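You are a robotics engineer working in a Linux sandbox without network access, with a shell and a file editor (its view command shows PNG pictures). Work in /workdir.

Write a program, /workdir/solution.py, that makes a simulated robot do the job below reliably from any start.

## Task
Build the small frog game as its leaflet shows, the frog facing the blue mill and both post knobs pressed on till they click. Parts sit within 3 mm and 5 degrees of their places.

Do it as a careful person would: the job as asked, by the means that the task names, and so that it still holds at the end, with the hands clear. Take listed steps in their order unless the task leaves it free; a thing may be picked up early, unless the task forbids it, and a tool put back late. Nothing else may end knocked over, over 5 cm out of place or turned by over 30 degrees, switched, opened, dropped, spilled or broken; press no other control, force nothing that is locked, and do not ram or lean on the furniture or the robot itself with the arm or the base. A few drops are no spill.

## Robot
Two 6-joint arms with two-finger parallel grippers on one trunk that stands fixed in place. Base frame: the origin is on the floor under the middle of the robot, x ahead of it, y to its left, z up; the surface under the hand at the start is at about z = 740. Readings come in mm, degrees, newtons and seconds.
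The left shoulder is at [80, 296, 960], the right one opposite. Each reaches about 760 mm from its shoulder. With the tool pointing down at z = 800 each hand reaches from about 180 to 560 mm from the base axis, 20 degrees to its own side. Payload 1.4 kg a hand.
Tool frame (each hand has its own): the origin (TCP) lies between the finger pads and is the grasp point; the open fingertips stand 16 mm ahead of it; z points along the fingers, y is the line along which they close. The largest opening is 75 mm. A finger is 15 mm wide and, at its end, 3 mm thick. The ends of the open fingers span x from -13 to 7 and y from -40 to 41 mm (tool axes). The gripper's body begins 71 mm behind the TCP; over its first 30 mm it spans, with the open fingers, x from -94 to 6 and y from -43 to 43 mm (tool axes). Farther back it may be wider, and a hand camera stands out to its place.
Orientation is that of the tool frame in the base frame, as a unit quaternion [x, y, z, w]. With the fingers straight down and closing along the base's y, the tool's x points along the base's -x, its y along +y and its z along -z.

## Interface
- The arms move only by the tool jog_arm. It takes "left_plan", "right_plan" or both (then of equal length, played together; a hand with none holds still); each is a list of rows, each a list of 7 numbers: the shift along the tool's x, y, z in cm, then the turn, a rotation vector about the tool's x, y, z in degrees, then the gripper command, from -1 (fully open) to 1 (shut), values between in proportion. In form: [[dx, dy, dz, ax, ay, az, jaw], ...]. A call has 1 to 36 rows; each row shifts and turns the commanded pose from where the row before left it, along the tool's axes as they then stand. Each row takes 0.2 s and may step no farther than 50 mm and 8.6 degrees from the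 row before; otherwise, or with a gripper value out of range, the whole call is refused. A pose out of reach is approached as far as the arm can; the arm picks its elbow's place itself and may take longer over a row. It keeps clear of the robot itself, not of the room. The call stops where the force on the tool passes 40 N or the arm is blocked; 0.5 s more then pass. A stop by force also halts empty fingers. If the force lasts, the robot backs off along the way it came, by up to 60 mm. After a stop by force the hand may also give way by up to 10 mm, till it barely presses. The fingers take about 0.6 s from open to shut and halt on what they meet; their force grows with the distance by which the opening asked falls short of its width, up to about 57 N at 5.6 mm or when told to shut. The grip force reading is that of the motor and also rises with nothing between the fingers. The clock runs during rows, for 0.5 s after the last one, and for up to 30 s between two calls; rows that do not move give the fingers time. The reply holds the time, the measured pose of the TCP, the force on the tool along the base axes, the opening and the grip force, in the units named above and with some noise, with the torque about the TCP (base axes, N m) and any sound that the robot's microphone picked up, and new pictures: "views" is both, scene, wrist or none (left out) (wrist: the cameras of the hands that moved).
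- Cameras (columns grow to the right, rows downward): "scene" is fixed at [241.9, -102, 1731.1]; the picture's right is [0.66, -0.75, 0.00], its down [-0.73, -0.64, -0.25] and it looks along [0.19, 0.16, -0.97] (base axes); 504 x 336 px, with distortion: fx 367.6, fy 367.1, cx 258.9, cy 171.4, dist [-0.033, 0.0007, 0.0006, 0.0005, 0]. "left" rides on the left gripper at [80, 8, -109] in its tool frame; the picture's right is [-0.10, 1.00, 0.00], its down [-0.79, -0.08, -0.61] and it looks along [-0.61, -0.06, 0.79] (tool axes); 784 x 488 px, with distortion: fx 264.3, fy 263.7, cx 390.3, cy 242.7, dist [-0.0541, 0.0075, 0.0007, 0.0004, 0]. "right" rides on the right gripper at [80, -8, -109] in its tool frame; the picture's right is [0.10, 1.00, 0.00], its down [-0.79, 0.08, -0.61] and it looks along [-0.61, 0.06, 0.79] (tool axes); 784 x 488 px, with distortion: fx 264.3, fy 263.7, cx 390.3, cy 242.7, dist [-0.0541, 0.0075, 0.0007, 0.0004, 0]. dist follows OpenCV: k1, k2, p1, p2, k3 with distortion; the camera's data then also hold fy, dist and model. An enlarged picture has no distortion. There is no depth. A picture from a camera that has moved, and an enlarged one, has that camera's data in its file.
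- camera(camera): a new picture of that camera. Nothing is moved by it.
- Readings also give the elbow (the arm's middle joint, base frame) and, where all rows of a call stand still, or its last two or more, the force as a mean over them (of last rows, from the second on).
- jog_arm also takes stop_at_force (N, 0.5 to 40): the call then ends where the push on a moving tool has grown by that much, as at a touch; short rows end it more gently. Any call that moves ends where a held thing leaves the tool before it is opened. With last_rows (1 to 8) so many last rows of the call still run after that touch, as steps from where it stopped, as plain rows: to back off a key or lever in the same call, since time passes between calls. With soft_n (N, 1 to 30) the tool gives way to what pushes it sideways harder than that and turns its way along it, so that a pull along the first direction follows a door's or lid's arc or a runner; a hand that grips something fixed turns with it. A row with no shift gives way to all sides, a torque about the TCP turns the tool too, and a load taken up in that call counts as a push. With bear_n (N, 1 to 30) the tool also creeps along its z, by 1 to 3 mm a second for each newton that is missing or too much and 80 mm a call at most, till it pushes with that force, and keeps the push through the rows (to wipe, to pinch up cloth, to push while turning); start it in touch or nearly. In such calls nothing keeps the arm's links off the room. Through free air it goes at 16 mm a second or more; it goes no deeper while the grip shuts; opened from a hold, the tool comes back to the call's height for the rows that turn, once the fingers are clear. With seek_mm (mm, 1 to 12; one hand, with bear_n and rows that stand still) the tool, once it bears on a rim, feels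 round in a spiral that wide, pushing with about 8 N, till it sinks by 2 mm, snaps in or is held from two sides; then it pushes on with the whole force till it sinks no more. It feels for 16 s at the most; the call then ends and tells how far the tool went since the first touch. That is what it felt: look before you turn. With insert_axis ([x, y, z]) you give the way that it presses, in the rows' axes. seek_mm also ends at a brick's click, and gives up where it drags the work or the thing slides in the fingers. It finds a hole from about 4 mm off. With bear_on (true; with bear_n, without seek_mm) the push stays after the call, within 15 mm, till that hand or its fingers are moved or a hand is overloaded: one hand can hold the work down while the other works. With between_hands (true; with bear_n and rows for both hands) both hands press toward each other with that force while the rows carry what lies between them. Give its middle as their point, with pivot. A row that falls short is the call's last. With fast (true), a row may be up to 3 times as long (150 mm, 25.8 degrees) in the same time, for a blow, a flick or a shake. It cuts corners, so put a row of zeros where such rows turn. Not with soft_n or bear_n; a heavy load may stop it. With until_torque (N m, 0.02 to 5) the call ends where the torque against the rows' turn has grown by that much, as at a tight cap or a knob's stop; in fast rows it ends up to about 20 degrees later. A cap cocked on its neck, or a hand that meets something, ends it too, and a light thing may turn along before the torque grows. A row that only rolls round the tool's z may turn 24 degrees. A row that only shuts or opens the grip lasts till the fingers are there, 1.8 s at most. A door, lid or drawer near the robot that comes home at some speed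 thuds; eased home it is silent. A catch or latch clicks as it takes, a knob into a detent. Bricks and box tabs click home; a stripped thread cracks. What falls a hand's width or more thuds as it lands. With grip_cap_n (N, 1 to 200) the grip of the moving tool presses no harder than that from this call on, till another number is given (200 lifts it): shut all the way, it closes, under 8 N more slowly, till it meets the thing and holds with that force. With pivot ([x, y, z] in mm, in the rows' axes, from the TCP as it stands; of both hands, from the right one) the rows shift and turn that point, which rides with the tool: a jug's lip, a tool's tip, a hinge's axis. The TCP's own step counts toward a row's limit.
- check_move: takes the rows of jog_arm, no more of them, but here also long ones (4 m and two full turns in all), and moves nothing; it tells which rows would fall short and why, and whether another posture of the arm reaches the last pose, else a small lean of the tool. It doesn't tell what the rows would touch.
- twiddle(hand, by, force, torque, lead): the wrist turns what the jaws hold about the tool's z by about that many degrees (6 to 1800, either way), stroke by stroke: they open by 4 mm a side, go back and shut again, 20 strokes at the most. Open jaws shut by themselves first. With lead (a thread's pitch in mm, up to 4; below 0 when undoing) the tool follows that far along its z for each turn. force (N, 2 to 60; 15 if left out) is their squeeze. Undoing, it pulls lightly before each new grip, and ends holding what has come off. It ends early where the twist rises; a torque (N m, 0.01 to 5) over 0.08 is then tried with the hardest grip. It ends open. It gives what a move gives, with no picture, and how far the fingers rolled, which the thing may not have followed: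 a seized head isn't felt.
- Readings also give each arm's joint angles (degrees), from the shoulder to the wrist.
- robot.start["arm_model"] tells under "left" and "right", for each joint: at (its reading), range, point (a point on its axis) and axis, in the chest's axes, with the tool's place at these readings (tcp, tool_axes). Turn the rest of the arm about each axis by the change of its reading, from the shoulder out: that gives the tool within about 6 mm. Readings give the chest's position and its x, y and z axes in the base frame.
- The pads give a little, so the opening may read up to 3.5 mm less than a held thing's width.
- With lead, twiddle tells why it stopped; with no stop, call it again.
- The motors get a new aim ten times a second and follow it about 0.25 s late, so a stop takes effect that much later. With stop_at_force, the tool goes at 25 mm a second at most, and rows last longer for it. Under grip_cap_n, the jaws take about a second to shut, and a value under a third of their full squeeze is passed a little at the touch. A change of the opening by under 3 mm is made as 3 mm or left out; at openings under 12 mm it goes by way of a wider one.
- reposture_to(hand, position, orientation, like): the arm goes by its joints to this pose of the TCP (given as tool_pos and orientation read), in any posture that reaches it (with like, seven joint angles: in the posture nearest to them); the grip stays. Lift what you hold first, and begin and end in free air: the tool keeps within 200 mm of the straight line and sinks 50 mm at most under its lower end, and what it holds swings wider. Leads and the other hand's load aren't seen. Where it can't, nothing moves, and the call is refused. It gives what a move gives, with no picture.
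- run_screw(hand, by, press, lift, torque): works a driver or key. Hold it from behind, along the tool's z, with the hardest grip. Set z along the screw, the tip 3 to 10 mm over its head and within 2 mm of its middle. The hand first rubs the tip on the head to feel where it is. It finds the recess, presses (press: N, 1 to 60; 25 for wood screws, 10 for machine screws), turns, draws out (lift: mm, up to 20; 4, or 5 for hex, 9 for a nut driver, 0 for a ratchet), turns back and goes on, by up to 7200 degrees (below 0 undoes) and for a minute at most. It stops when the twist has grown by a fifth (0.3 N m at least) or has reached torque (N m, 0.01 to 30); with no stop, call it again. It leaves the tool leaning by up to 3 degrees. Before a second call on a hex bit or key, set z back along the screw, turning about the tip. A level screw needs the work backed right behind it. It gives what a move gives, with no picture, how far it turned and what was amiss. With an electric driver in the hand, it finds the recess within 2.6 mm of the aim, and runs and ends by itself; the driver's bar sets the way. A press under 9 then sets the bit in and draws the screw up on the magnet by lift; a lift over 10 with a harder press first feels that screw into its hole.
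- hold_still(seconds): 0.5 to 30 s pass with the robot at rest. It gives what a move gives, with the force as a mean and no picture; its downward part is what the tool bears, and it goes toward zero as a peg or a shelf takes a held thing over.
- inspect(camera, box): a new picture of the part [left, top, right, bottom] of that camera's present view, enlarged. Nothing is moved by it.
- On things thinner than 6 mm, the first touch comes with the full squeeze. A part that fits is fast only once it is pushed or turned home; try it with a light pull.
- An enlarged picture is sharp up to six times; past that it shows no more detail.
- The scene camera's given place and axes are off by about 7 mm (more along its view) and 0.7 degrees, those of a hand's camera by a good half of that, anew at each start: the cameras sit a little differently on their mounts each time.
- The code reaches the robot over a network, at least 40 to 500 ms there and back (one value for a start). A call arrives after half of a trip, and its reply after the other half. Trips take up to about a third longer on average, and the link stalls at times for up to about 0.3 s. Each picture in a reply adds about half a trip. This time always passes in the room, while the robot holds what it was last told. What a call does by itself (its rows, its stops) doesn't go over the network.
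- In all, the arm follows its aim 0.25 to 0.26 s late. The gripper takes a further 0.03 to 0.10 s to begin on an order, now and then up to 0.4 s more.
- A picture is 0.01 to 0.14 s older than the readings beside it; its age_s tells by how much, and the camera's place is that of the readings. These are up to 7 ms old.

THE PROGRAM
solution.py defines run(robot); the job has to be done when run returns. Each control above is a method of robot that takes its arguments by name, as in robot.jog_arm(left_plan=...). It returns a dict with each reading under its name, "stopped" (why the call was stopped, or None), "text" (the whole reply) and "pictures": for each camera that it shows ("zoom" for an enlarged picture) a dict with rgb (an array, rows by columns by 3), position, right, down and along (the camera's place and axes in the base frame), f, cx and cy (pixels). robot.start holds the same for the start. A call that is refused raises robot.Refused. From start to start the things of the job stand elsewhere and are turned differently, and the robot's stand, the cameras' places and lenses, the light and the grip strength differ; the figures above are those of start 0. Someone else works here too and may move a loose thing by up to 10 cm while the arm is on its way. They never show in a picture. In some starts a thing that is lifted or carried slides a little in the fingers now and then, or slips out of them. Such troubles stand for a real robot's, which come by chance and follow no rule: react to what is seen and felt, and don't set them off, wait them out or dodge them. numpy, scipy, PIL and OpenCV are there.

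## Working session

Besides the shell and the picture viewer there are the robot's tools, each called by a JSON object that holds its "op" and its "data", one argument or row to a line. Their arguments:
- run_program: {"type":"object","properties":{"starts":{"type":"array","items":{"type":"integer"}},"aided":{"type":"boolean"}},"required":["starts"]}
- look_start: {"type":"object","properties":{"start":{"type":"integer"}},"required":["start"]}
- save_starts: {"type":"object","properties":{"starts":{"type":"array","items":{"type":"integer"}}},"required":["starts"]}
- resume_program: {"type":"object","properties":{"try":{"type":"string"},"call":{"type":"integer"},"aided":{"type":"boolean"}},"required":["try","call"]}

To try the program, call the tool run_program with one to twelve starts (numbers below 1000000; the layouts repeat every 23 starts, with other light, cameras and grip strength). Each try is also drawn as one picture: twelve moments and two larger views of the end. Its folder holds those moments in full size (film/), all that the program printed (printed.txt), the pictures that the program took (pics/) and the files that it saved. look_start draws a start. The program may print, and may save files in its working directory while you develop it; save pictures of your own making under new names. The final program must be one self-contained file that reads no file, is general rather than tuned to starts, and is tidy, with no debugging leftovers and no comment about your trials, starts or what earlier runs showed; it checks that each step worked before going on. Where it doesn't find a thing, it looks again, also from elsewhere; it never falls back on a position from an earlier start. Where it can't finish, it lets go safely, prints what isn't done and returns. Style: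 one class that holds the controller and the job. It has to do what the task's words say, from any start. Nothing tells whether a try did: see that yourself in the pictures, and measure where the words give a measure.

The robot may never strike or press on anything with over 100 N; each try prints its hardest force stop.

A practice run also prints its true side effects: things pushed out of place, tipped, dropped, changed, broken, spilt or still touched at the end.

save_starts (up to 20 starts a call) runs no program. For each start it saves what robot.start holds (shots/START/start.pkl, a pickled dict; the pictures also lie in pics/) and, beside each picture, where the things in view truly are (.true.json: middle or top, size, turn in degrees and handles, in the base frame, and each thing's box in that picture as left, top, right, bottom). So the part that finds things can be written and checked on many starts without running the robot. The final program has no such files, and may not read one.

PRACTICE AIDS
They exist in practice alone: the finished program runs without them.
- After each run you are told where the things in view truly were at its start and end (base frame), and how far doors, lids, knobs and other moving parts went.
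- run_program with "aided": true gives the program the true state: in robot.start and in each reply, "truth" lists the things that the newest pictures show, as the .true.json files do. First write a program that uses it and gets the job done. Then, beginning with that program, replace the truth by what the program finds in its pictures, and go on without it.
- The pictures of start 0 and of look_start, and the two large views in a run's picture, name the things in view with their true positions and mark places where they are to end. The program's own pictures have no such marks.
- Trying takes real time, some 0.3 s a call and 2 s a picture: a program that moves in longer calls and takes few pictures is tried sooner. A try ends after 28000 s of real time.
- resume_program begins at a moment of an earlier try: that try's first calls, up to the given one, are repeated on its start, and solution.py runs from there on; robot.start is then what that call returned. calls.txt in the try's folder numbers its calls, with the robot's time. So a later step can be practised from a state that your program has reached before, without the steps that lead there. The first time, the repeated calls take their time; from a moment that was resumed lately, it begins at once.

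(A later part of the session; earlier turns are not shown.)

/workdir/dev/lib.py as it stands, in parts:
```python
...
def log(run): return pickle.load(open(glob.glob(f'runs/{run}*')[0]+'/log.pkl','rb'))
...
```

```bash
cd /workdir && cat src/a_math.py src/e_arm.py dev/hooks.py dev/e5.py dev/t46.py dev/lib.py dev/sh.py dev/t21.py
```

```text
"""Builds the small frog game in the leaflet's order.

Every part and the game's base are described by a model made of convex pieces. The hand cameras
fit these models to the edges in their pictures, which tells where the hand, the part in it and the
part's seat truly are. Lengths are in mm and angles in degrees; a pose is a 4 x 4 matrix.
"""
import functools
import itertools
from types import SimpleNamespace as Record

import cv2
import numpy as np
from scipy import ndimage
from scipy.linalg import block_diag
from scipy.optimize import least_squares
from scipy.spatial import ConvexHull
from scipy.spatial.transform import Rotation

X, Y, Z = np.eye(3)


# ---------------------------------------------------------------- poses

def turn(vector):
    """Rotation matrix (or a stack of them) of a rotation vector in degrees."""
    return Rotation.from_rotvec(np.array(vector, float), degrees=True).as_matrix()


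def turn_of(matrix):
    """Rotation vector in degrees of a rotation matrix or a pose."""
    axes = matrix[..., :3, :3]
    return Rotation.from_matrix(np.array(axes).reshape(-1, 3, 3)).as_rotvec(degrees=True).reshape(axes.shape[:-1])


def pose(place=(0, 0, 0), axes=np.eye(3)):
    out = np.zeros(np.broadcast_shapes(np.shape(place)[:-1], np.shape(axes)[:-2]) + (4, 4))
    out[..., :3, :3], out[..., :3, 3], out[..., 3, 3] = axes, place, 1
    return out


def spin(vector):
    return pose(axes=turn(vector))


def inverse(m):
    axes = np.swapaxes(m[..., :3, :3], -1, -2)
    return pose(-(axes @ m[..., :3, 3:])[..., 0], axes)


def carry(m, points):
    """The points, given in the frame of a pose (or of each of a stack), in the outer frame."""
    points = np.asarray(points, float)
    if points.ndim == 1:
        return m[..., :3, :3] @ points + m[..., :3, 3]
    return points @ np.swapaxes(m[..., :3, :3], -1, -2) + m[..., None, :3, 3]


def norm(v):
    return np.linalg.norm(v, axis=-1)


def unit(v):
    return v / np.maximum(norm(v), 1e-9)[..., None]


def offset(a, b):
    """Shift and turn that take pose a to pose b, in the outer axes, as six numbers."""
    return np.concatenate([b[..., :3, 3] - a[..., :3, 3],
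                           turn_of(b[..., :3, :3] @ np.swapaxes(a[..., :3, :3], -1, -2))], -1)


def moved(m, step):
    """The pose after a shift and a turn about its own origin, both in the outer axes."""
    step = np.asarray(step, float)
    return pose(m[..., :3, 3] + step[..., :3], turn(step[..., 3:]) @ m[..., :3, :3])


def apart(a, b):
    """Distance and angle between two poses."""
    step = offset(a, b)
    return norm(step[..., :3]), norm(step[..., 3:])


def between(a, b, shares):
    return moved(a, np.asarray(shares)[..., None] * offset(a, b))


def raised(m, height):
    return pose(height * Z) @ m



def heading(m):
    """The angle of the pose's x axis about the vertical."""
    return np.degrees(np.arctan2(m[1, 0], m[0, 0]))
# ---------------------------------------------------------------- arms

HANDS = ("left", "right")
SHOULDER = {"left": np.array([60.0, 300.0, 960.0]), "right": np.array([60.0, -300.0, 960.0])}
UPPER, FORE, WRIST, BEND = 264.0, 252.3, 74.0, 13.77
LINKS = np.array([(20, 0, 0), (0, 0, UPPER), (0, 0, FORE), (0, 0, WRIST), (0, 0, 0), (44, 0, 166.3)], float)
AXES = np.array([Z, Y, Y, Y, X, Z])
LOWEST = np.array([-140, -60, 8, BEND - 88, -88, -118])
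HIGHEST = np.array([140, 118, 140, BEND + 88, 88, 118])
PLAY = np.array([0.15, 0.04, 0, 0, 0.05, 0.03])       # degrees by which a link trails its motor
GIVE = np.array([0, 0.05, 0.1, 0.3, 0.8, 0.3])        # degrees for each N m
WEIGHTS = ((1, (0, 0, 150), 11.8), (2, (0, 0, 140), 8.8), (3, (0, 0, 50), 3.9), (5, (10, 0, 50), 9.8))     # link, where, N
MOST_SLIP = 8.0     # degrees of a joint that an error of the arm's footing can amount to
TRUNK = np.array([(167, 411, 849), (30, 288, 1022)])        # the outer corners of the robot's two blocks
BULK = ((2, 0 * Z, 90), (2, 85 * Z, 90), (2, 170 * Z, 90), (3, 0 * Z, 42), (4, 0 * Z, 42),
        (6, (-44, 0, -90), 77), (6, (70, -8, -109), 27), (6, (70, 8, -109), 27), (6, (-5, 0, -10), 44))


def chain(hand, joints):
    """The frames of the six links, each at its joint, and then of the tool, for any stack of joint angles."""
    frames, end = [], pose(SHOULDER[hand])
    for axis, link, angle in zip(AXES, LINKS, np.moveaxis(np.radians(joints), -1, 0)):
        cross, angle = np.cross(np.eye(3), axis), np.asarray(angle)[..., None, None]
        frames.append(end @ pose(axes=np.eye(3) + np.sin(angle) * cross + (1 - np.cos(angle)) * cross @ cross))
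        end = frames[-1] @ pose(link)
    return frames + [end]


def tool_at(hand, joints):
    return chain(hand, joints)[-1]


def joints_for(hand, tool):
    """Joint angles that give the tool poses; NaN where the arm is too short."""
    x, z = tool[..., :3, 0], tool[..., :3, 2]
    wrist = carry(tool, -LINKS[5]) - SHOULDER[hand]
    swing = np.arctan2(wrist[..., 1], wrist[..., 0])
    out, side = (np.stack([np.cos(a), np.sin(a), 0 * a], -1) for a in (swing, swing + np.pi / 2))
    pitch = np.arctan2((z * out).sum(-1), z[..., 2]) % (2 * np.pi)
    level = np.cos(pitch)[..., None] * out - np.sin(pitch)[..., None] * Z
    r, h = norm(wrist[..., :2]) - LINKS[0, 0] - WRIST * np.sin(pitch), wrist[..., 2] - WRIST * np.cos(pitch)
    cosine = (r * r + h * h - UPPER ** 2 - FORE ** 2) / (2 * UPPER * FORE)
    elbow = np.arccos(np.where(np.abs(cosine) < 1, cosine, np.nan))
    lift = np.arctan2(r, h) - np.arctan2(FORE * np.sin(elbow), UPPER + FORE * np.cos(elbow))
    return np.degrees(np.stack([swing, lift, elbow, pitch - lift - elbow, -np.arcsin(np.clip((z * side).sum(-1), -1, 1)),
                                np.arctan2((x * np.cross(z, level)).sum(-1), (x * level).sum(-1))], -1))


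def bulk_of(hand, joints):
    """The middles of the balls round the arm."""
    frames = chain(hand, joints)
    return np.stack([carry(frames[link], point) for link, point, _ in BULK], -2)


def leeway(hand, joints):
    """How many degrees the joints are inside their ranges and short of bringing the arm to the trunk.

    A nearly straight elbow gains little reach for a degree.
    """
    margins = np.array(np.nan_to_num(np.minimum((joints - LOWEST) * (1, 1, 0.4, 1, 1, 1), HIGHEST - joints), nan=-99).min(-1))
    points = bulk_of(hand, joints[margins > -3])
    points[..., 1] = np.abs(points[..., 1])
    rooms = norm(np.maximum(points[..., None, :] - TRUNK, 0)).min(-1) - [radius for _, _, radius in BULK]
    margins[margins > -3] = np.minimum(margins[margins > -3], (rooms.min(-1) - 7) / 2.5)
    return margins


def slip(hand, errors, joints):
    """By how much the joints' true angles exceed their readings.

    The errors are those of the joints' zeros and of the arm's footing. The links also give under their own weight.
    """
    frames = np.stack(chain(hand, joints), -3)
    axes, origins = (frames[..., :6, :3, :3] @ AXES[..., None])[..., 0], frames[..., :3, 3]
    torques = sum(np.cross(carry(frames[..., link, :, :], middle)[..., None, :] - origins[..., :6, :], -Z * newtons / 1000)
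                  * (np.arange(6) <= link)[:, None] for link, middle, newtons in WEIGHTS)
    slopes = np.concatenate([np.radians(np.cross(axes, origins[..., 6:, :] - origins[..., :6, :])), axes], -1)
    shift = errors[6:9] + np.radians(np.cross(errors[9:12], origins[..., 6, :] - SHOULDER[hand]))
    twist = np.concatenate(np.broadcast_arrays(shift, errors[9:12]), -1)
    footing = np.linalg.solve(np.swapaxes(slopes, -1, -2), twist[..., None])[..., 0]
    footing *= MOST_SLIP / np.maximum(np.abs(footing).max(-1), MOST_SLIP)[..., None]
    return errors[:6] + footing + (torques * axes).sum(-1) * GIVE


def true_tool(hand, errors, joints):
    """Where the tool is at these joint readings."""
    return tool_at(hand, joints + slip(hand, errors, joints))


def readings_for(hand, errors, tool, rounds=4):
    """The joint readings at which the tool truly has these poses."""
    true = joints_for(hand, tool)
    readings = true - errors[:6]
    near = ((readings > LOWEST - MOST_SLIP) & (readings < HIGHEST + MOST_SLIP)).all(-1)
    for _ in range(rounds):
        readings[near] = true[near] - slip(hand, errors, readings[near])
    return readings


def ease(hand, errors, tools, lift, least=2.5):
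    """What it costs the arm to be at each tool pose, to back off from it and to lift from it; infinite where it cannot.

    Joints near their ends cost more, and so does a leaning tool.
    """
    margins = np.full(tools.shape[:-2], 99.0)
    for outer, inner in ((pose(lift * Z), np.eye(4)), (np.eye(4), np.eye(4)), (np.eye(4), BACK)):
        good = margins > least
        margins[good] = np.minimum(margins[good], leeway(hand, readings_for(hand, errors, outer @ tools[good] @ inner, 1)))
    return np.where(margins > least, 2.5 * ramp(margins, 13, 2.5) ** 2 + 1.2 * (1 + tools[..., 2, 2]), np.inf)


def room_between(joints):
    """The room between the two arms, with the joint angles given by hand."""
    left, right = (bulk_of(hand, joints[hand]) for hand in HANDS)
    return norm(left[..., :, None, :] - right[..., None, :, :]).min((-1, -2)) - 130
import pickle, time, os, traceback
np.set_printoptions(precision=1,suppress=True,linewidth=200,legacy='1.25')
_mv=make_view
def make_view(p,b=np.ones(3)):
    v=_mv(p,b); v.raw=p['rgb']; return v
def pack(v): return {**{k:x for k,x in vars(v).items() if k not in('like','arm','hand','rgb','free')},'arm':v.arm.name,'balance':v.arm.balance,'mount':inverse(v.hand[0][1]),'gap':v.gap}
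class Logged:
    def __init__(s,r): s.r=r; s.start=r.start; s.Refused=r.Refused; s.log=[]; s.g=None
    def __getattr__(s,name):
        def call(**k):
            out=getattr(s.r,name)(**k); s.log.append((name,k,{a:b for a,b in out.items() if a!='pictures'},s.g and {h:a.aim for h,a in s.g.arms.items()})); return out
        return call
def describe(p): return '(%.0f %.0f %.0f y%.0f t%.0f)'%(*p[:3,3],np.degrees(np.arctan2(p[1,0],p[0,0])),np.degrees(np.arccos(np.clip(p[2,2],-1,1))))
class Dev(FrogGame):
    shots=[]
    def view_of(s,arm,picture):
        v=FrogGame.view_of(s,arm,picture); v.gap=arm.gap
        s.shots.append(dict(pack(v),call=len(s.robot.log),things=[(t.kind,t.pose) for t in s.things],held=arm.held and arm.held.kind)); return v
    def save(s):
        d={k:v for k,v in vars(s).items() if k not in('robot','reply','sightings','arms','things','base') and not callable(v)}
        d['things']=[{k:v for k,v in vars(t).items() if k!='model'} for t in s.things]
        d['arms']={h:{k:v for k,v in vars(a).items() if k not in('other','view','held')} for h,a in s.arms.items()}
        d['holds']={h:[t is a.held for t in s.things].index(True) for h,a in s.arms.items() if a.held}
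        pickle.dump(d,open('state_%03d.pkl'%len(s.robot.log),'wb'))
    def load(s,path,see=True):
        d=pickle.load(open(path,'rb'))
        for h,a in d.pop('arms').items(): vars(s.arms[h]).update(a)
        s.things=[Record(model=KIT[t['kind']],**t) for t in d.pop('things')]; s.base=[t for t in s.things if t.kind=='base'][0]
        for h,i in d.pop('holds',{}).items(): s.arms[h].held=s.things[i]
        vars(s).update(d)
        if see:
            for a in s.arms.values(): s.see(a)
    def pick(s,m):
        s.save(); T=m.start@m.grip.pose
        print('== call %d t=%.0f cpu=%.0f PICK %s %s w%.0f d%.0f sq%d c%.1f tilt %.0f from %s to %s'%(len(s.robot.log),s.reply['clock'],time.process_time(),m.thing.kind,m.arm.name,m.grip.width,m.grip.depth,m.grip.square,m.cost,np.degrees(np.arccos(-T[2,2])),describe(m.start),m.seat if m.seat is not None else describe(m.goal)))
        FrogGame.pick(s,m)
    def put(s,*a,**k):
        s.save(); print('  -- put, call',len(s.robot.log)); FrogGame.put(s,*a,**k)
    def search(s,*a):
        s.save(); print('  -- search, call',len(s.robot.log)); FrogGame.search(s,*a)
    def take_stock(s,views):
        print('survey',len(views),len(s.sightings),round(s.misfit),s.base_moves,s.reply['clock']); FrogGame.take_stock(s,views); print('stock',' '.join(t.kind+describe(t.pose@pose(t.model.middle)) for t in s.things),'missing',s.missing()); s.save()
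def dev_run(robot,job):
    L=Logged(robot); resume='arm_model' not in robot.start or 'scene' not in robot.start.get('pictures',{})
    if resume: L.start=pickle.load(open('/workdir/runs/%s/log.pkl'%RESUME[0],'rb'))[0]; L.log=[('',{},{},None)]*RESUME[1]
    g=L.g=Dev(L); g.resumed=resume
    if resume: g.load('/workdir/runs/%s/state_%03d.pkl'%RESUME); g.resumed=True
    try: job(g)
    except Exception as e: print("EXC",repr(e),[(f.name,f.lineno) for f in traceback.extract_tb(e.__traceback__)][2:])
    finally:
        print('end call %d t=%.0f cpu=%.0f'%(len(L.log),g.reply.get('clock',0),time.process_time()))
        pickle.dump((L.start,L.log),open('log.pkl','wb')); pickle.dump(g.shots,open('shots.pkl','wb'))
RESUME=("029_start1",192)
def job(g):
    if g.resumed: g.survey=lambda:None; g.take_stock=lambda v:None
    g.build()
def run(robot): dev_run(robot,job)
exec(open('dev/lib.py').read())
g=state('030',700); S=shots('030')
d=S[-1]; a=g.arms['left']; th=g.loose('knob')[0]; a.joints=d['joints']; a.gap=20.7
th.pose=[p for k,p in d['things'] if k=='knob' and p[2,3]<850][0]; a.held=th; a.grip=inverse(g.tool(a))@th.pose; a.width=22.7
a.grip=moved(a.grip@pose(th.model.middle),[0,-2.5,-0.8,0.8,-0.2,-0.4])@pose(-th.model.middle)
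later=g.others(th)+g.built_up_to('knob')
pl,c=g.resting_places(th,later)
gr=Record(pose=inverse(a.grip)[None],width=np.array([22.7]))
for p in pl[:3]:
    T=p@th.model.same@gr.pose[0]; e=ease('left',a.errors,T,30,0.5); print(desc(p),np.isfinite(e).sum(),g.room(hand_at(T,37.7),later).max().round(1),g.strain(a,th.model,gr,p,30,later,0.2)[0])
import cProfile,pstats; pr=cProfile.Profile(); mv=pr.runcall(g.plan,th); print(mv and (mv.cost,desc(mv.goal))); pstats.Stats(pr).sort_stats('cumtime').print_stats(8)
print(len(grips_of('knob').cost),len(grips_of('knob',True).cost))
import sys,glob,pickle,json,time,os
os.chdir('/workdir'); sys.path.insert(0,'/workdir')
for f in sorted(glob.glob('src/*.py')):
    if not os.path.basename(f)[0]>'g': exec(compile(open(f).read(),f,'exec'))
if glob.glob('src/h*.py'): exec(compile('\n\n'.join(open(f).read() for f in sorted(glob.glob('src/[g-z]*.py'))),'robot','exec'))
np.set_printoptions(precision=2, suppress=True, linewidth=190)
def overlay(view,items,hand=[]):
    im=np.clip(view.rgb,0,255).astype(np.uint8).copy()
    for m,at in items:
        l=visible_outline(view,m,at,[(a,b) for a,b in items if b is not at]+hand,1500); u=project(view,l.points)
        for (x,y),k in zip(u,l.kind): cv2.circle(im,(int(x*16),int(y*16)),8,[(0,255,255),(255,255,255),(255,128,255)][k],-1,cv2.LINE_AA,4)
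    return im
def tiles(ims,cols,size,name='pics/b.png'):
    ims=[cv2.resize(np.uint8(np.clip(i,0,255)),size,interpolation=cv2.INTER_AREA) for i in ims]
    while len(ims)%cols: ims.append(ims[0]*0)
    cv2.imwrite(name,np.vstack([np.hstack(ims[k:k+cols]) for k in range(0,len(ims),cols)])[...,::-1])
def load_survey(path):
    D=pickle.load(open(path+'/survey.pkl','rb')); st=pickle.load(open(path+'/log.pkl','rb'))[0]; bal={}
    for h in HANDS: bal[h]=grey_balance(make_view(st['pictures'][h]),pose(st[h+'_tool_pos'],Rotation.from_quat(st[h+'_orientation']).as_matrix()))
    def un(d):
        v=Record(**d); v.rgb=make_view(dict(st['pictures']['left'],rgb=d['rgb']),bal[d['arm']]).rgb; v.like=likeness(v.rgb); v.hand=[(gripper(75),inverse(d['mount']))]; v.free=np.float32(1-sheet(v,*v.hand[0],3)); return v
    D['views']=[un(d) for d in D['views']]; D['zooms']=[(k,un(d)) for k,d in D['zooms']]; D['start']=st; return D
PAL=np.array([(0,255,0),(255,0,0),(255,255,0),(0,0,255),(255,255,255),(110,60,20)])
def unpack(d):
    v=Record(**d); v.rgb=make_view(dict(rgb=d['raw'],right=X,down=Y,along=Z,f=1,cx=0,cy=0,position=0*Z),d['balance']).rgb; v.like=likeness(v.rgb)
    v.hand=[(gripper(round(d['gap'])),inverse(d['mount']))]; v.free=np.float32(1-sheet(v,*v.hand[0],3)); return v
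def shots(run): return pickle.load(open(glob.glob(f'runs/{run}*')[0]+'/shots.pkl','rb'))
def log(run): return pickle.load(open(glob.glob(f'runs/{run}*')[0]+'/log.pkl','rb'))
def drawn(d,things=None,label=True):
    v=unpack(d); im=overlay(v,[(KIT[k],inverse(v.camera)@p) for k,p in (d['things'] if things is None else things)],v.hand)
    if label: cv2.putText(im,str(d['call']),(8,40),0,1.3,(255,255,255),3)
    return im
def replay(run,upto=99):
    st,L=log(run); S=shots(run); g=FrogGame(Record(start=st)); V=[]
    for d in [d for d in S if d['dist'] is not None][2:upto]:
        v=unpack(d); a=v.arm=g.arms[d['arm']]; a.view=v
        if not any(w.arm is a for w in V): a.mount=d['mount']
        v.camera=g.camera(a,v.joints); V.append(v); yield g,v
def desc(p): return '(%.1f %.1f %.1f y%.1f t%.1f)'%(*p[:3,3],np.degrees(np.arctan2(p[1,0],p[0,0])),np.degrees(np.arccos(np.clip(p[2,2],-1,1))))
def state(run,call=None):
    d=glob.glob(f'runs/{run}*')[0]; f=sorted(glob.glob(d+'/state_*.pkl')); f=f[-1] if call is None else d+'/state_%03d.pkl'%call
    g=FrogGame(Record(start=log(run)[0])); D=pickle.load(open(f,'rb'))
    for h,a in D.pop('arms').items(): vars(g.arms[h]).update(a)
    g.things=[Record(model=KIT[t['kind']],**t) for t in D.pop('things')]; g.base=[t for t in g.things if t.kind=='base'][0]
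    for h,i in D.pop('holds',{}).items(): g.arms[h].held=g.things[i]
    vars(g).update(D); return g
def shot(run,call):
    d=[d for d in shots(run) if d['call']==call][0]; v=unpack(d); v.things=d['things']; return v
def thing_in(v,kind,k=None):
    c=[i for i,(kk,p) in enumerate(v.things) if kk==kind]
    i=c[k] if k is not None else min(c,key=lambda i:norm(project(v,carry(inverse(v.camera)@v.things[i][1],KIT[kind].middle))-v.size/2))
    return v.things[i][1],(v,v.camera,[(m,v.camera@a) for m,a in v.hand]+[(KIT[kk],p) for j,(kk,p) in enumerate(v.things) if j!=i])
def crop(v,kind,at,size=480,draw=True,r=1.0):
    m=KIT[kind]; a=inverse(v.camera)@at; im=overlay(v,[(m,a)] if draw else [],v.hand); u=project(v,carry(a,m.corners)); c=(u.min(0)+u.max(0))/2; h=(u.max(0)-u.min(0)).max()/2*r+12
    s=size/2/h; return cv2.warpAffine(im,np.array([[s,0,size/2-s*c[0]],[0,s,size/2-s*c[1]]]),(size,size),flags=cv2.INTER_CUBIC)

def moves(run,a,b):
    st,L=log(run); prev={}
    for i,(n,k,o,aim) in enumerate(L):
        for h in HANDS:
            if h+'_tool_pos' in o and (h+'_plan' in k or k.get('hand')==h):
                rd=pose(o[h+'_tool_pos'],Rotation.from_quat(o[h+'_orientation']).as_matrix()); j=joints_for(h,rd)
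                if a<=i+1<=b: print(i+1,h[0],len(k.get(h+'_plan',[])),j,'d',j-prev.get(h,j),'aim-',joints_for(h,aim[h])-j,o[h+'_ft_force'],o['stopped'] or '')
                prev[h]=j
# usage: sh.py run call call ... [-r raw]
exec(open('/workdir/dev/lib.py').read())
run=sys.argv[1]; S=shots(run); raw='-r' in sys.argv; A=[a for a in sys.argv[2:] if a!='-r']
if not A: print([(d['call'],'z' if d['dist'] is None else 'w',d['arm'][0],(d['held'] or '')[:4]) for d in S if d['call']>55]); sys.exit()
ims=[]
for c in A:
    d=[d for d in S if d['call']==int(c)][0]; ims.append(drawn(d,[] if raw else None))
tiles(ims,2 if len(ims)<=4 else 3,(784,488) if len(ims)<=4 else (640,398))
exec(open('dev/lib.py').read())
from tab import truth
NAMES={'small frog game base':'base','brass frog':'frog','blue mill':'mill','yellow bridge':'bridge','sloping side board':'side board','lettered back board':'back board','top rail':'rail','yellow sun':'sun','post knob':'knob','board holder':'board holder','peg holder':'peg holder'}
class R:
    def __init__(s,st): s.start=pickle.load(open(f'shots/{st}/start.pkl','rb'))
def world(st):
    g=FrogGame(R(st))
    for t in truth(st):
        k=NAMES.get(t['name'])
        if not k: continue
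        m=KIT[k]; ax=turn(t['yaw']*Z)
        if (t['tilt'] or 0)>80: ax=ax@(turn(90*Y) if k=='bridge' and t['centre'][2]>755 else turn(90*X))
        at=pose(t['centre'],ax)@pose(-m.middle); th=g.add(k,settled(m,at) if t['centre'][2]<785 else at)
        if k=='base': g.base=th; th.pose=levelled(at)
    G=table_grid(4.); feet=np.vstack([carry(t.pose,t.model.corners) for t in g.things]); g.bare=((G[...,:2]>feet[:,:2].min(0))&(G[...,:2]<feet[:,:2].max(0))).all(-1)&(G[...,0]<g.base.pose[0,3]+150)
    return g
def show(g,m):
    T=(m.goal if m.seat is None else g.base.pose@m.goal)@m.grip.pose
    return '%s%s w%d c%.1f t%d/%d%s'%(m.thing.kind[:4],m.arm.name[0].upper(),m.grip.width,m.cost,np.degrees(np.arccos(-(m.start@m.grip.pose)[2,2])),np.degrees(np.arccos(-T[2,2])),'' if m.seat is not None else ' >(%d,%d,%d)'%(*m.goal[:2,3],np.degrees(np.arccos(np.clip(m.goal[2,2],-1,1)))))
if __name__=='__main__':
  for st in map(int,sys.argv[1:]):
    g=world(st); out=[]; t0=time.time()
    for kind in ORDER:
        for _ in range(4):
            th=g.shut_in(kind)
            if not th: break
            m=g.plan(th,True)
            if not m: out.append('STUCK '+th.kind); break
            out.append('aside '+show(g,m)); th.pose=m.goal
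        for _ in range(4):
            ms=[m for m in (g.plan(t) for t in g.loose(kind)) if m]
            if not ms:
                out.append('FAIL '+kind); th=g.loose(kind)[0]; th.seat=g.free_seats(kind)[0]; th.pose=g.base.pose@th.model.seats[th.seat]; break
            m=min(ms,key=lambda m:m.cost); out.append(show(g,m))
            m.thing.pose,m.thing.seat=(m.goal if m.seat is None else g.base.pose@m.goal),m.seat
            if m.seat is not None: break
    print(st,'%.0fs'%(time.time()-t0),' | '.join(out),flush=True)
```

View /workdir/start0/pics/000_scene.png

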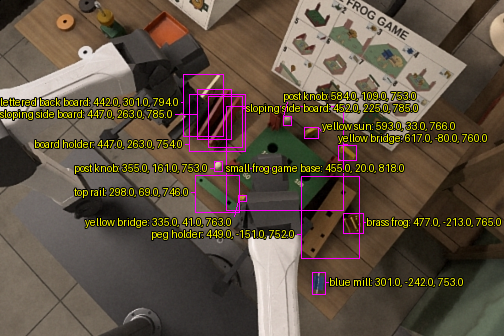

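```bash
cd /workdir && ls runs/030_start1 | head -30 && cat dev/ed.py && sed -n 1,200p runs/030_start1/printed.txt | cut -c1-170 | head -150
```

```text
calls.txt
film
film.png
log.pkl
pics
printed.txt
shots.pkl
solution.py
state_194.pkl
state_217.pkl
state_380.pkl
state_405.pkl
state_436.pkl
state_462.pkl
state_501.pkl
state_583.pkl
state_649.pkl
state_700.pkl
def sub(f,a,b,n=1):
    f='/workdir/src/'+[x for x in sorted(__import__('os').listdir('/workdir/src')) if x.startswith(f)][0]
    s=open(f).read(); assert a in s,(f,a); open(f,'w').write(s.replace(a,b) if n==0 else s.replace(a,b,n))
def redef(f,name,text):
    """replace the def/method of that name"""
    import re
    f='/workdir/src/'+[x for x in sorted(__import__('os').listdir('/workdir/src')) if x.startswith(f)][0]
    s=open(f).read(); m=re.search(r'^( *)def %s\('%name,s,re.M); ind=m.group(1)
    e=re.search(r'\n\n+(?=%s\S|\S)'%ind,s[m.start():]); end=m.start()+e.start() if e else len(s.rstrip('\n'))
    open(f,'w').write(s[:m.start()]+text.strip('\n')+s[end:] if text else s[:m.start()]+s[end:].lstrip('\n'))
== call 194 t=0 cpu=23 PICK bridge right w46 d4 sq1 c7.1 tilt 32 from (648 -312 740 y-55 t0) to (528 -360 740 y-173 t0)
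confirm bridge 0.7 483 [-1.5  2.3 -1.2  0.3 -0.2  0.1]
confirm bridge 0.59 997 [-0.3 -1.5 -0.1  0.2 -0.1 -0.1]
gripped bridge 46.0 45.0 0.8
  in hand 0.61 505 [ 0.6  0.3 -0.  -0.4 -2.1 -0.3]
  in hand 0.67 507 [-0.5 -0.2 -0.1  0.4  2.   0. ]
down 0.5 -0.4 [-2.2, -0.1, 0.8]
down -2.0 -0.9 [-0.3, -0.2, 1.8]
down -4.5 -0.9 [-3.6, 0.9, 1.7]
confirm bridge 0.64 522 [-0.1  0.7  0.9  0.5 -0.2  0.1]
== call 217 t=428 cpu=47 PICK bridge right w12 d4 sq1 c0.0 tilt 0 from (512 -364 740 y-4 t0) to 1
confirm bridge 0.1 464 [-10.8 -15.6  -3.2  -2.1   2.   -0.4]
Setback: the bridge is not where it was
spot sun 0.04 [ 654. -184.  769.]
spot sun 0.03 [ 500. -221.  764.]
spot frog 0.05 [ 655. -321.  763.]
spot bridge 0.08 [ 397. -228.  757.]
spot bridge 0.04 [ 655. -179.  764.]
Setback: not found: bridge
spot sun 0.04 [ 657. -178.  773.]
Setback: not found: bridge
Setback: the right arm was stopped on its way
spot bridge 0.81 [ 474. -351.  746.]
== call 380 t=833 cpu=160 PICK bridge right w46 d12 sq1 c11.2 tilt 39 from (492 -361 746 y-119 t87) to (492 -336 740 y174 t0)
confirm bridge 0.62 465 [ 0.1 -0.3  0.8 -0.7 -1.8  0.1]
confirm bridge 0.59 872 [ 0.9  0.4  0.3 -0.1 -0.5  0.1]
gripped bridge 46.0 45.0 1.2
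  in hand 0.83 358 [-0.2 -0.7 -0.2  0.3 -0.6  0.1]
  in hand 0.8 357 [ 0.5 -0.   0.7 -0.4  0.1 -0.5]
down 0.5 0.6 [-1.2, 1.2, 1.9]
down -2.0 -1.1 [-4.0, 2.4, 2.6]
down -4.5 -1.1 [-2.8, 0.8, 2.0]
confirm bridge 0.71 391 [-0.4 -1.3 -0.2 -0.3  0.  -0.1]
== call 405 t=878 cpu=168 PICK bridge right w12 d4 sq1 c0.5 tilt 17 from (530 -354 740 y144 t1) to 1
confirm bridge 0.75 416 [ 1.   0.9 -1.  -0.1 -0.3 -0. ]
confirm bridge 0.78 830 [-0.1 -0.4 -0.7  0.5  0.7  0. ]
gripped bridge 12.0 11.2 1.4
  in hand 0.83 296 [ 1.3  0.8 -0.4  1.   0.8 -0.1]
  in hand 0.68 291 [-0.1  0.3 -0.  -0.5 -0.2 -0.2]
  in hand 0.71 283 [-0.2  0.1  0.7  0.1  0.1 -0.2]
hover bridge [-0.1 -2.4 21.4 -0.9 -0.4 -0.1] 2.36
  in hand 0.69 275 [ 0.1 -0.1 -0.2  0.1  0.1  0.3]
hover bridge [-0.3 -0.6 17.6 -0.2 -0.2  0.1] 0.67
entered 2.9 [ 0.   0.7  2.9  0.2 -0.  -0. ] [-0.1, 0.8, 0.4]
lowered -0.5 [ 0.3  0.3 -0.5  0.2 -0.1 -0. ] [2.1, 1.8, 5.0]
seated bridge 0.75 365 [ 0.1 -0.2 -0.  -0.5  0.4  0.2]
== call 436 t=924 cpu=194 PICK side board left w8 d4 sq1 c0.2 tilt 16 from (460 68 749 y9 t0) to 1
confirm side board 0.81 161 [ 0.9  0.2  0.2 -0.4 -0.2 -0.1]
confirm side board 0.84 320 [ 0.1  0.6 -0.1  0.2 -0.2  0.1]
gripped side board 8.0 7.0 1.5
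  in hand 0.73 224 [ 0.5  0.  -0.1  0.3 -0.5 -0.2]
  in hand 0.75 222 [-0.3 -0.3 -0.1 -0.   0.1  0.1]
  in hand 0.87 215 [ 0.1  0.  -0.  -0.  -0.1  0. ]
hover side board [-0.4  0.  33.8  0.3  0.3  0.1] 0.42
entered 19.3 [-0.1  0.2 19.3  0.3  0.1  0.2] [2.5, -2.0, 0.2]
lowered -0.1 [-0.5 -0.9 -0.1  0.1 -0.  -0.2] [-2.2, 1.9, 2.3]
seated side board 0.8 234 [-0.6 -0.1 -0.1  0.1 -0.3 -0.1]
== call 462 t=985 cpu=218 PICK side board right w8 d9 sq1 c1.8 tilt 32 from (454 106 749 y9 t0) to 0
confirm side board 0.73 112 [-8.4 -1.  -4.7 -0.6  2.2  0. ]
confirm side board 0.61 247 [ 0.6 -0.1  0.3 -0.1 -0.2 -0. ]
gripped side board 8.0 7.0 5.6
  in hand 0.75 182 [-0.   3.1 -0.3 -1.   0.9 -0.1]
  in hand 0.83 181 [ 0.   0.7  0.  -2.2 -1.7  0.9]
  in hand 0.66 182 [-0.1 -0.7  0.2  2.5 -0.4 -0.6]
hover side board [-4.5 -3.  35.4 -2.8  0.7 -0.7] 6.0
  in hand 0.82 187 [ 0.   1.   0.4 -2.5 -0.5  0.6]
hover side board [-4.3  2.1 32.4  2.3  0.4  1. ] 5.55
  in hand 0.63 182 [-0.  -0.9 -0.4  2.6  0.7 -0.6]
hover side board [-5.1 -1.3 35.7 -2.3  1.5 -0.9] 5.79
entered 22.5 [-4.2 -1.8 22.5 -0.3  0.8  0.2] [-3.5, 0.2, 2.1]
lowered -3.9 [-3.6  0.  -3.9  0.2  0.5 -0.1] [-1.5, 0.5, 0.9]
seated side board 0.87 189 [-0.  -0.2  0.  -0.1 -0.4 -0.1]
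== call 501 t=1061 cpu=240 PICK back board right w8 d4 sq1 c1.0 tilt 48 from (448 144 750 y-171 t0) to 0
confirm back board 0.75 180 [ 2.4  2.5  3.8  0.3 -0.4 -0.4]
confirm back board 0.66 397 [-2.6 -0.3 -1.   0.2 -1.6 -0.4]
gripped back board 8.0 7.2 1.7
  in hand 0.83 249 [ 3.  -0.7  2.1 -0.4  1.7  0.3]
base moved [-0.2  3.1 -0.  -0.5  0.1  0.4]
  in hand 0.9 249 [ 0.   0.2 -0.4 -0.1 -0.1  0.2]
  in hand 0.62 246 [-3.8 -0.1 -2.6  0.1 -3.3 -0. ]
hover back board [  0.5   1.7 101.2   2.9   0.7  -0.1] 1.82
  in hand 0.63 247 [ 1.8 -0.1  1.1  0.   1.5  0.2]
hover back board [-2.9  0.2 94.9 -1.4  0.2 -0.2] 3.15
  in hand 0.87 195 [ 0.   0.2  0.7  0.1  1.7 -0.2]
hover back board [ 0.4  0.6 93.  -1.6 -0.1  0.3] 1.05
entered 90.2 [ 0.4  0.2 90.2  0.1 -0.7 -0.1] [7.1, -0.4, 1.4]
  in hand 0.6 247 [ 0.1 -0.2 -0.9 -0.2 -1.8  0.2]
base moved [ 0.7 -4.2  0.6 -1.   0.1 -0.5]
hover back board [  2.    1.5 104.7   2.9  -1.1   0.2] 2.8
  in hand 0.67 246 [-1.2 -0.1 -0.8  0.  -0.8  0.1]
hover back board [-0.9 -1.6 92.5 -1.3  0.7  0. ] 1.78
  in hand 0.63 247 [ 0.4  0.1  0.5  0.   0.3 -0.1]
hover back board [ 3.3 -1.4 97.3 -0.6 -1.   0.2] 3.85
entered 78.4 [-0.3 -0.4 78.4 -0.1  0.4 -0.1] [4.7, -0.4, 0.5]
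lowered 5.7 [ 0.2  0.3  5.7  0.4  0.1 -0.3] [1.1, -2.1, 4.1]
lowered 4.1 [ 0.5  2.1  4.1  1.6 -0.1 -0.1] [0.8, -2.7, 4.2]
  in hand 0.94 249 [ 2.6  0.2  2.2 -0.2  2.3 -0.2]
hover back board [ 1.  -3.5 96.3 -1.1 -0.3  0.2] 3.67
  in hand 0.6 246 [-2.6 -0.2 -2.7 -0.1 -2.3  0.2]
hover back board [ 1.1  3.2 98.5  2.8 -0.1  0.1] 3.52
  in hand 0.66 247 [ 0.2  0.   0.6  0.1  0.5 -0. ]
hover back board [-0.4  0.9 93.1 -0.7 -0.2  0.1] 1.07
entered 81.4 [-0.5 -0.3 81.4 -0.2  0.3 -0.1] [5.0, 0.8, -0.2]
lowered 5.4 [-0.6 -0.3  5.4  0.1  0.5 -0.1] [0.6, -2.2, 2.4]
lowered 4.1 [-1.   1.1  4.1  0.9  0.6 -0. ] [0.4, -3.0, 4.6]
  in hand 0.96 249 [ 2.4  0.1  2.2  0.   1.8 -0.2]
hover back board [ 1.2 -4.2 94.8 -1.3 -0.3 -0.2] 4.49
  in hand 0.95 249 [-0.  -0.   0.   0.1 -0.   0. ]
hover back board [-1.1 -1.3 89.7 -0.8  0.4  0.2] 1.92
  in hand 0.83 247 [ 0.1 -0.  -0.3 -0.  -0.1  0.1]
hover back board [ 0.4 -0.4 95.9  0.2 -0.3  0.5] 1.26
entered 82.6 [ 0.4  0.1 82.6 -0.   0.1 -0.2] [3.5, 0.5, 0.4]
lowered 0.3 [-0.4 -0.1  0.3 -0.2  0.3 -0.4] [0.3, -2.0, 0.1]
seated back board 0.96 65 [-1.4  0.   1.  -0.2 -0.2 -0.4]
== call 583 t=1207 cpu=266 PICK rail right w24 d12 sq1 c2.3 tilt 16 from (317 -47 740 y97 t0) to 0
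confirm rail 0.99 265 [-0.9 -0.4 -0.5 -0.1 -0.  -0.1]
confirm rail 0.99 497 [ 0.5 -0.3  0.2  0.  -0.1 -0. ]
gripped rail 24.0 23.4 0.8
  in hand 0.94 176 [-0.3 -1.1  0.  -0.5  0.5  0.1]
  in hand 0.89 178 [-0.4  0.7 -0.3  0.   0.1  0. ]
  in hand 0.82 176 [-0.1  0.  -0.   0.1  0.1 -0. ]
base moved [-1.5  3.7  0.2 -0.2 -0.   0.5]
hover rail [ 2.1 -7.9 32.2  0.3  0.1 -0.8] 8.93
  in hand 0.83 176 [ 0.  -0.  -0.1  0.  -0.1  0. ]
hover rail [-1.3  2.  29.2 -0.2 -0.1  0.6] 3.32
  in hand 0.84 176 [-0.   0.   0.1 -0.   0.1 -0. ]
hover rail [-0.   0.2 26.2  0.5  0.3 -0.3] 0.73
entered 20.2 [ 1.2  0.4 20.2  0.3 -0.5 -0.2] [4.8, -1.0, 1.3]
  in hand 0.82 177 [ 0.1 -0.  -0.1  0.   0.   0. ]
hover rail [ 0.2 -0.2 39.5  0.1 -0.9  0.3] 0.85
entered 21.7 [-0.2 -0.1 21.7  0.2 -0.4  0.2] [4.8, 0.7, 0.7]
  in hand 0.81 177 [-0.  -0.   0.  -0.   0.1 -0. ]
hover rail [-0.5 -1.8 37.4  0.1 -0.3  0. ] 1.99
  in hand 0.83 179 [-0.3 -0.1  2.1  0.1 -0.6  0. ]
hover rail [ 0.3 -0.7 21.8 -0.9  0.3  0.5] 1.52
  in hand 0.82 179 [ 0.1 -0.  -0.1  0.1  0.   0. ]
hover rail [-1.   1.5 29.1  0.6  0.2  0.3] 2.26
entered 22.1 [-0.9  2.6 22.1  0.4 -0.2  0.1] [4.8, 0.1, 4.1]
  in hand 0.82 179 [-0.  -0.  -0.1  0.  -0.1  0. ]
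hover rail [ 0.4  1.5 33.8 -0.1 -0.6  0.2] 1.75
  in hand 0.84 179 [-0.   0.   0.1 -0.   0.1 -0. ]
hover rail [ 0.5 -0.2 26.7  0.3  0.2 -0.3] 1.21
  in hand 0.82 179 [ 0.   0.  -0.1  0.  -0.   0. ]
hover rail [-0.6  1.5 32.1  0.1 -0.3  0.5] 2.25
entered 10.2 [-0.5  0.1 10.2  0.   0.5 -0.2] [6.5, 1.9, 0.3]
lowered 0.8 [-0.4  0.   0.8  0.3  0.3 -0.3] [7.8, 2.3, 3.0]
seated rail 0.82 268 [-0.2  0.3 -0.1 -0.1 -0.4 -0.1]
== call 649 t=1320 cpu=325 PICK knob left w23 d9 sq1 c0.9 tilt 32 from (509 251 740 y178 t0) to 1
confirm knob 0.64 417 [ 1.3 -1.6 -0.9 -0.7 -0.2 -0. ]
confirm knob 0.59 869 [-0.1 -0.8  0.2 -0.3  0.1  0. ]
```

```bash
cd /workdir && sed -n 150,200p runs/030_start1/printed.txt | cut -c1-200; python3 - <<'P'
exec(open('dev/lib.py').read())
st,L=log('030')
for i,(n,k,o,aim) in enumerate(L):
    if o and 'heard' in o.get('text',''): print(i+1,n,{a:b for a,b in o.items() if 'heard' in a or 'sound' in a},[l for l in o['text'].split('\n') if 'heard' in l])
P
cat src/f_find.py | sed -n 1,110p
```

```text
confirm knob 0.59 869 [-0.1 -0.8  0.2 -0.3  0.1  0. ]
gripped knob 23.0 20.9 5.1
  in hand 0.42 417 [ 0.4  5.2 -0.7  0.2  0.8 -0.3]
base moved [ 1.2 -3.1 -1.1 -0.2  0.1 -0.5]
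  in hand 0.49 419 [ 0.2 -0.1  0.1  0.  -0.1 -0. ]
  in hand 0.48 418 [ 0.  -0.1 -0.2  0.  -0.   0. ]
hover knob [-3.1 -0.4 18.3  0.2 -0.1 -0. ] 3.08
  in hand 0.51 417 [ 0.2 -0.  -0.4 -0.3 -0.4  0.3]
hover knob [ 0.9  0.9 13.2  0.3 -0.5 -0.8] 1.44
  in hand 0.49 417 [-0.   0.   0.1  0.   0.1 -0. ]
hover knob [ 0.8 -0.4 16.6 -0.5 -0.1 -0.2] 0.97
entered 6.9 [ 1.2 -0.2  6.9 -0.1 -0.6  0.1] [3.3, -1.5, 4.2]
lowered 1.8 [ 0.6 -0.8  1.8 -0.1 -0.6 -0.3] [-2.9, 1.9, 1.8]
lowered 1.6 [ 0.6 -1.2  1.6 -0.3 -0.8 -0.2] [2.3, -0.3, 7.1]
press -8 1.4 [ 0.4 -1.1  1.4 -0.3 -0.8 -0.1] [-8.0, 2.9, 1.0]  turn about the tool's z of: [110.0, -130.0]
chest position: [-0.1, 0.1, 960.1]
chest axes: [[1.0, 0.0, 0.0001], [0.0, 1.0, 0.0], [-0.0001, 0.0, 1.0]]
press -13 1.2 [ 0.7 -1.3  1.2 -0.5 -1.1 -0.1] [-1.2, 1.7, 7.2] bout the tool's z of: [110.0, -130.0]
chest position: [-0.3, 0.2, 960.1]
chest axes: [[1.0, 0.0, 0.0002], [0.0, 1.0, -0.0001], [-0.0002, 0.0001, 1.0]]
press -18 1.0 [ 0.7 -1.3  1.  -0.7 -1.2 -0. ] [1.6, 0.0, 9.2] bout the tool's z of: [110.0, -130.0]
chest position: [-0.3, 0.2, 960.1]
chest axes: [[1.0, 0.0, 0.0002], [0.0, 1.0, -0.0001], [-0.0002, 0.0001, 1.0]]
press -23 0.8 [ 0.9 -1.2  0.8 -0.8 -1.5 -0. ] [0.2, 0.6, 10.5] bout the tool's z of: [110.0, -130.0]
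chest position: [-0.3, 0.2, 960.1]
chest axes: [[1.0, 0.0, 0.0003], [0.0, 1.0, -0.0001], [-0.0003, 0.0001, 1.0]]
press -28 -0.2 [ 0.6 -1.4 -0.1 -1.2 -1.9  0.3] [-0.5, 1.2, 10.8] l's z of: [110.0, -130.0]
chest position: [-0.3, 0.2, 960.1]
chest axes: [[1.0, 0.0, 0.0003], [0.0, 1.0, -0.0001], [-0.0003, 0.0001, 1.0]]
heard: snap
press -33 -0.5 [ 0.7 -1.6 -0.5 -1.3 -2.   0.1] [-4.4, 2.4, 10.0] bout the tool's z of: [100.0, -130.0]
chest position: [-0.3, 0.2, 960.1]
chest axes: [[1.0, 0.0, 0.0003], [0.0, 1.0, -0.0001], [-0.0003, 0.0001, 1.0]]
press -38 -0.8 [ 0.9 -1.8 -0.8 -1.3 -2.1  0.1] [-4.0, 2.6, 12.3] bout the tool's z of: [100.0, -130.0]
chest position: [-0.4, 0.2, 960.1]
chest axes: [[1.0, 0.0, 0.0004], [0.0, 1.0, -0.0001], [-0.0004, 0.0001, 1.0]]
seated knob 0.54 496 [ 0.7 -0.2  1.  -0.2 -0.2 -0.1]
== call 700 t=1429 cpu=373 PICK knob left w29 d12 sq0 c9.2 tilt 48 from (599 28 740 y-164 t0) to (296 -120 740 y164 t0)
confirm knob 0.65 419 [ 0.1 -0.4 -2.  -0.1  0.2 -0.3]
confirm knob 0.5 834 [ 0.7 -0.3  0.7  0.   0.   0. ]
gripped knob 29.0 20.7 3.2
  in hand 0.43 383 [-0.  -2.5 -0.8  0.8 -0.2 -0.4]
Setback: there is nowhere to put the knob
Setback: there is nowhere to put the knob
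Setback: there is nowhere to put the knob
Setback: there is nowhere to put the knob
Setback: there is nowhere to put the knob
Setback: there is nowhere to put the knob
Setback: there is nowhere to put the knob
Setback: there is nowhere to put the knob
Not done: knob, sun
367 jog_arm {'heard': 'thud'} ['heard: thud']
693 jog_arm {'heard': 'snap'} ['heard: snap']
# ---------------------------------------------------------------- finding things

TURNS = Rotation.random(12000, random_state=0).as_matrix()


def sheet(view, model, at, grow=0):
    """A mask of the pixels that the model covers; it lies at that pose in the camera's frame."""
    mask = np.zeros(view.rgb.shape[:2], np.uint8)
    for piece in model.pieces:
        points = carry(at, piece.points)
        if points[:, 2].max() > 20:
            pixels = np.clip(project(view, points), -4000, 4000)
            cv2.fillConvexPoly(mask, cv2.convexHull(np.int32(np.round(pixels))), 1)
    return cv2.dilate(mask, np.ones((2 * grow + 1,) * 2, np.uint8))


def grey_balance(view, tool):
    """Gains for the three colours that make the grey fingers look grey and the scene of middling brightness."""
    mask = sheet(view, shape(fingers(WIDEST, FINGER[:3])), inverse(view.camera) @ tool)
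    grey = np.median(view.rgb[cv2.erode(mask, np.ones((25, 25), np.uint8)) > 0] + 2, 0)
    return grey[1] / grey * np.clip(95 / np.median(view.rgb[:200, :, 1]), 0.7, 2.2)


def uncovered(view, covers):
    """A mask of the pixels that neither the hand nor one of these models, each with its pose, covers."""
    mask = view.free.copy()
    for model, at in covers:
        mask[sheet(view, model, inverse(view.camera) @ at, 2) > 0] = 0
    return mask


def table_grid(cell):
    """Points over the part of the table that the arms can reach, as an array (x, y, 3)."""
    return np.stack(np.meshgrid(np.arange(140, 780, cell), np.arange(-540, 540, cell), [TABLE], indexing="ij"), -1)[:, :, 0]


def votes(views, maps, masks, points):
    """The mean of the views' maps at the points, and by how many views each point is seen."""
    total, count = 0.0, 0.0
    for view, values, mask in zip(views, maps, masks):
        inside = carry(inverse(view.camera), points)
        pixels = project(view, inside)
        seen = within(view, pixels, 2) & (inside[..., 2] > 0.45 * norm(inside)) & (norm(inside) < 620)
        seen = seen * sample(mask, pixels)
        total, count = total + seen * sample(values, pixels), count + seen
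    return total / np.maximum(count, 1e-6), count


def colour_map(view, colour, scale=1.0):
    """Where the view, of so many pixels to the mm, shows the colour. Cream has to be lighter than what lies round it, holes darker."""
    values = np.ascontiguousarray(view.like[..., colour])
    light = view.rgb[..., 1] + 5
    if colour == CREAM:
        return values * ramp(light / cv2.morphologyEx(light, cv2.MORPH_OPEN, np.ones((int(22 * scale) * 2 + 1,) * 2)), 1.2, 1.55)
    if colour == DARK:
        return ramp(light / cv2.morphologyEx(light, cv2.MORPH_CLOSE, np.ones((19, 19))), 0.75, 0.4)
    return values


def standing_poses(model, views, covers, count):
    """Upright poses on the table at which the model's level slices, each (colour, z), best match the views."""
    cell = 4.0
    grid = table_grid(cell)
    side = np.arange(-int(model.radius / cell) - 4, int(model.radius / cell) + 5) * cell
    patch = np.stack(np.meshgrid(side, side, [0.0], indexing="ij"), -1)[:, :, 0]
    masks = [uncovered(view, covers) for view in views]
    scores, yaws = 0.0, np.arange(0, 360 // len(model.same), 3)
    for colour, z in model.slices:
        mean, seen = votes(views, [colour_map(view, colour) for view in views], masks, grid + z * Z)
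        if colour == DARK:
            depth = norm(patch[:, :, None, :2] - model.holes).min(-1) - 4
        else:
            depth = depth_in([p for p in model.pieces if p.colour == colour], patch + z * Z)
        inside, beside = ramp(depth, 2, -2), (depth > 5) & (depth < 17)
        stamp = np.float32(inside / inside.sum() - beside / beside.sum())
        middle = (len(side) - 1) / 2
        scores = scores + np.array([
            cv2.filter2D(np.float32((mean - 0.2) * np.minimum(seen / min(len(views), 2), 1)), -1,
                         cv2.warpAffine(stamp, cv2.getRotationMatrix2D((middle, middle), float(yaw), 1), stamp.shape),
                         borderType=cv2.BORDER_CONSTANT) for yaw in yaws])
    peaks = np.argwhere(scores == ndimage.maximum_filter(scores, (9, 7, 7), mode="wrap"))
    peaks = peaks[np.argsort(-scores[tuple(peaks.T)])[:count]]
    return [pose(grid[i, j], turn(yaws[k] * Z)) for k, i, j in peaks]


def colour_spots(views, colour, covers, floor, region):
    """Points a little above the floor's height, in the region of the table's grid, at which the views agree on the colour.

    Each comes with its strength.
    """
    grid = table_grid(4.0) + floor * Z
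    maps, masks = [colour_map(view, colour) for view in views], [uncovered(view, covers) for view in views]
    heights, scores = (6, 15, 26, 38), []
    for z in heights:
        mean, seen = votes(views, maps, masks, grid + z * Z)
        scores.append(ndimage.gaussian_filter(mean * ramp(seen, 0.9, 2) * seen / (seen + 0.5), 1.2) * region(grid))
    best = np.max(scores, 0)
    spots = []
    for i, j in sorted(np.argwhere((best == ndimage.maximum_filter(best, 5)) & (best > 0.2)), key=lambda p: -best[tuple(p)]):
        point = grid[i, j] + heights[np.argmax([score[i, j] for score in scores])] * Z
        if all(norm(point - other) > 34 for other, _ in spots):
            spots.append((point, best[i, j]))
    return spots


def blob_at(sight, colour, point, radius, covers):
    """The patch of the colour that the sight shows within the radius of the point, and which pixels are open to view."""
    view, camera, others = sight
    inside = carry(inverse(camera), point)
    scale = view.focal[0] * norm(inside) / inside[2] ** 2
```

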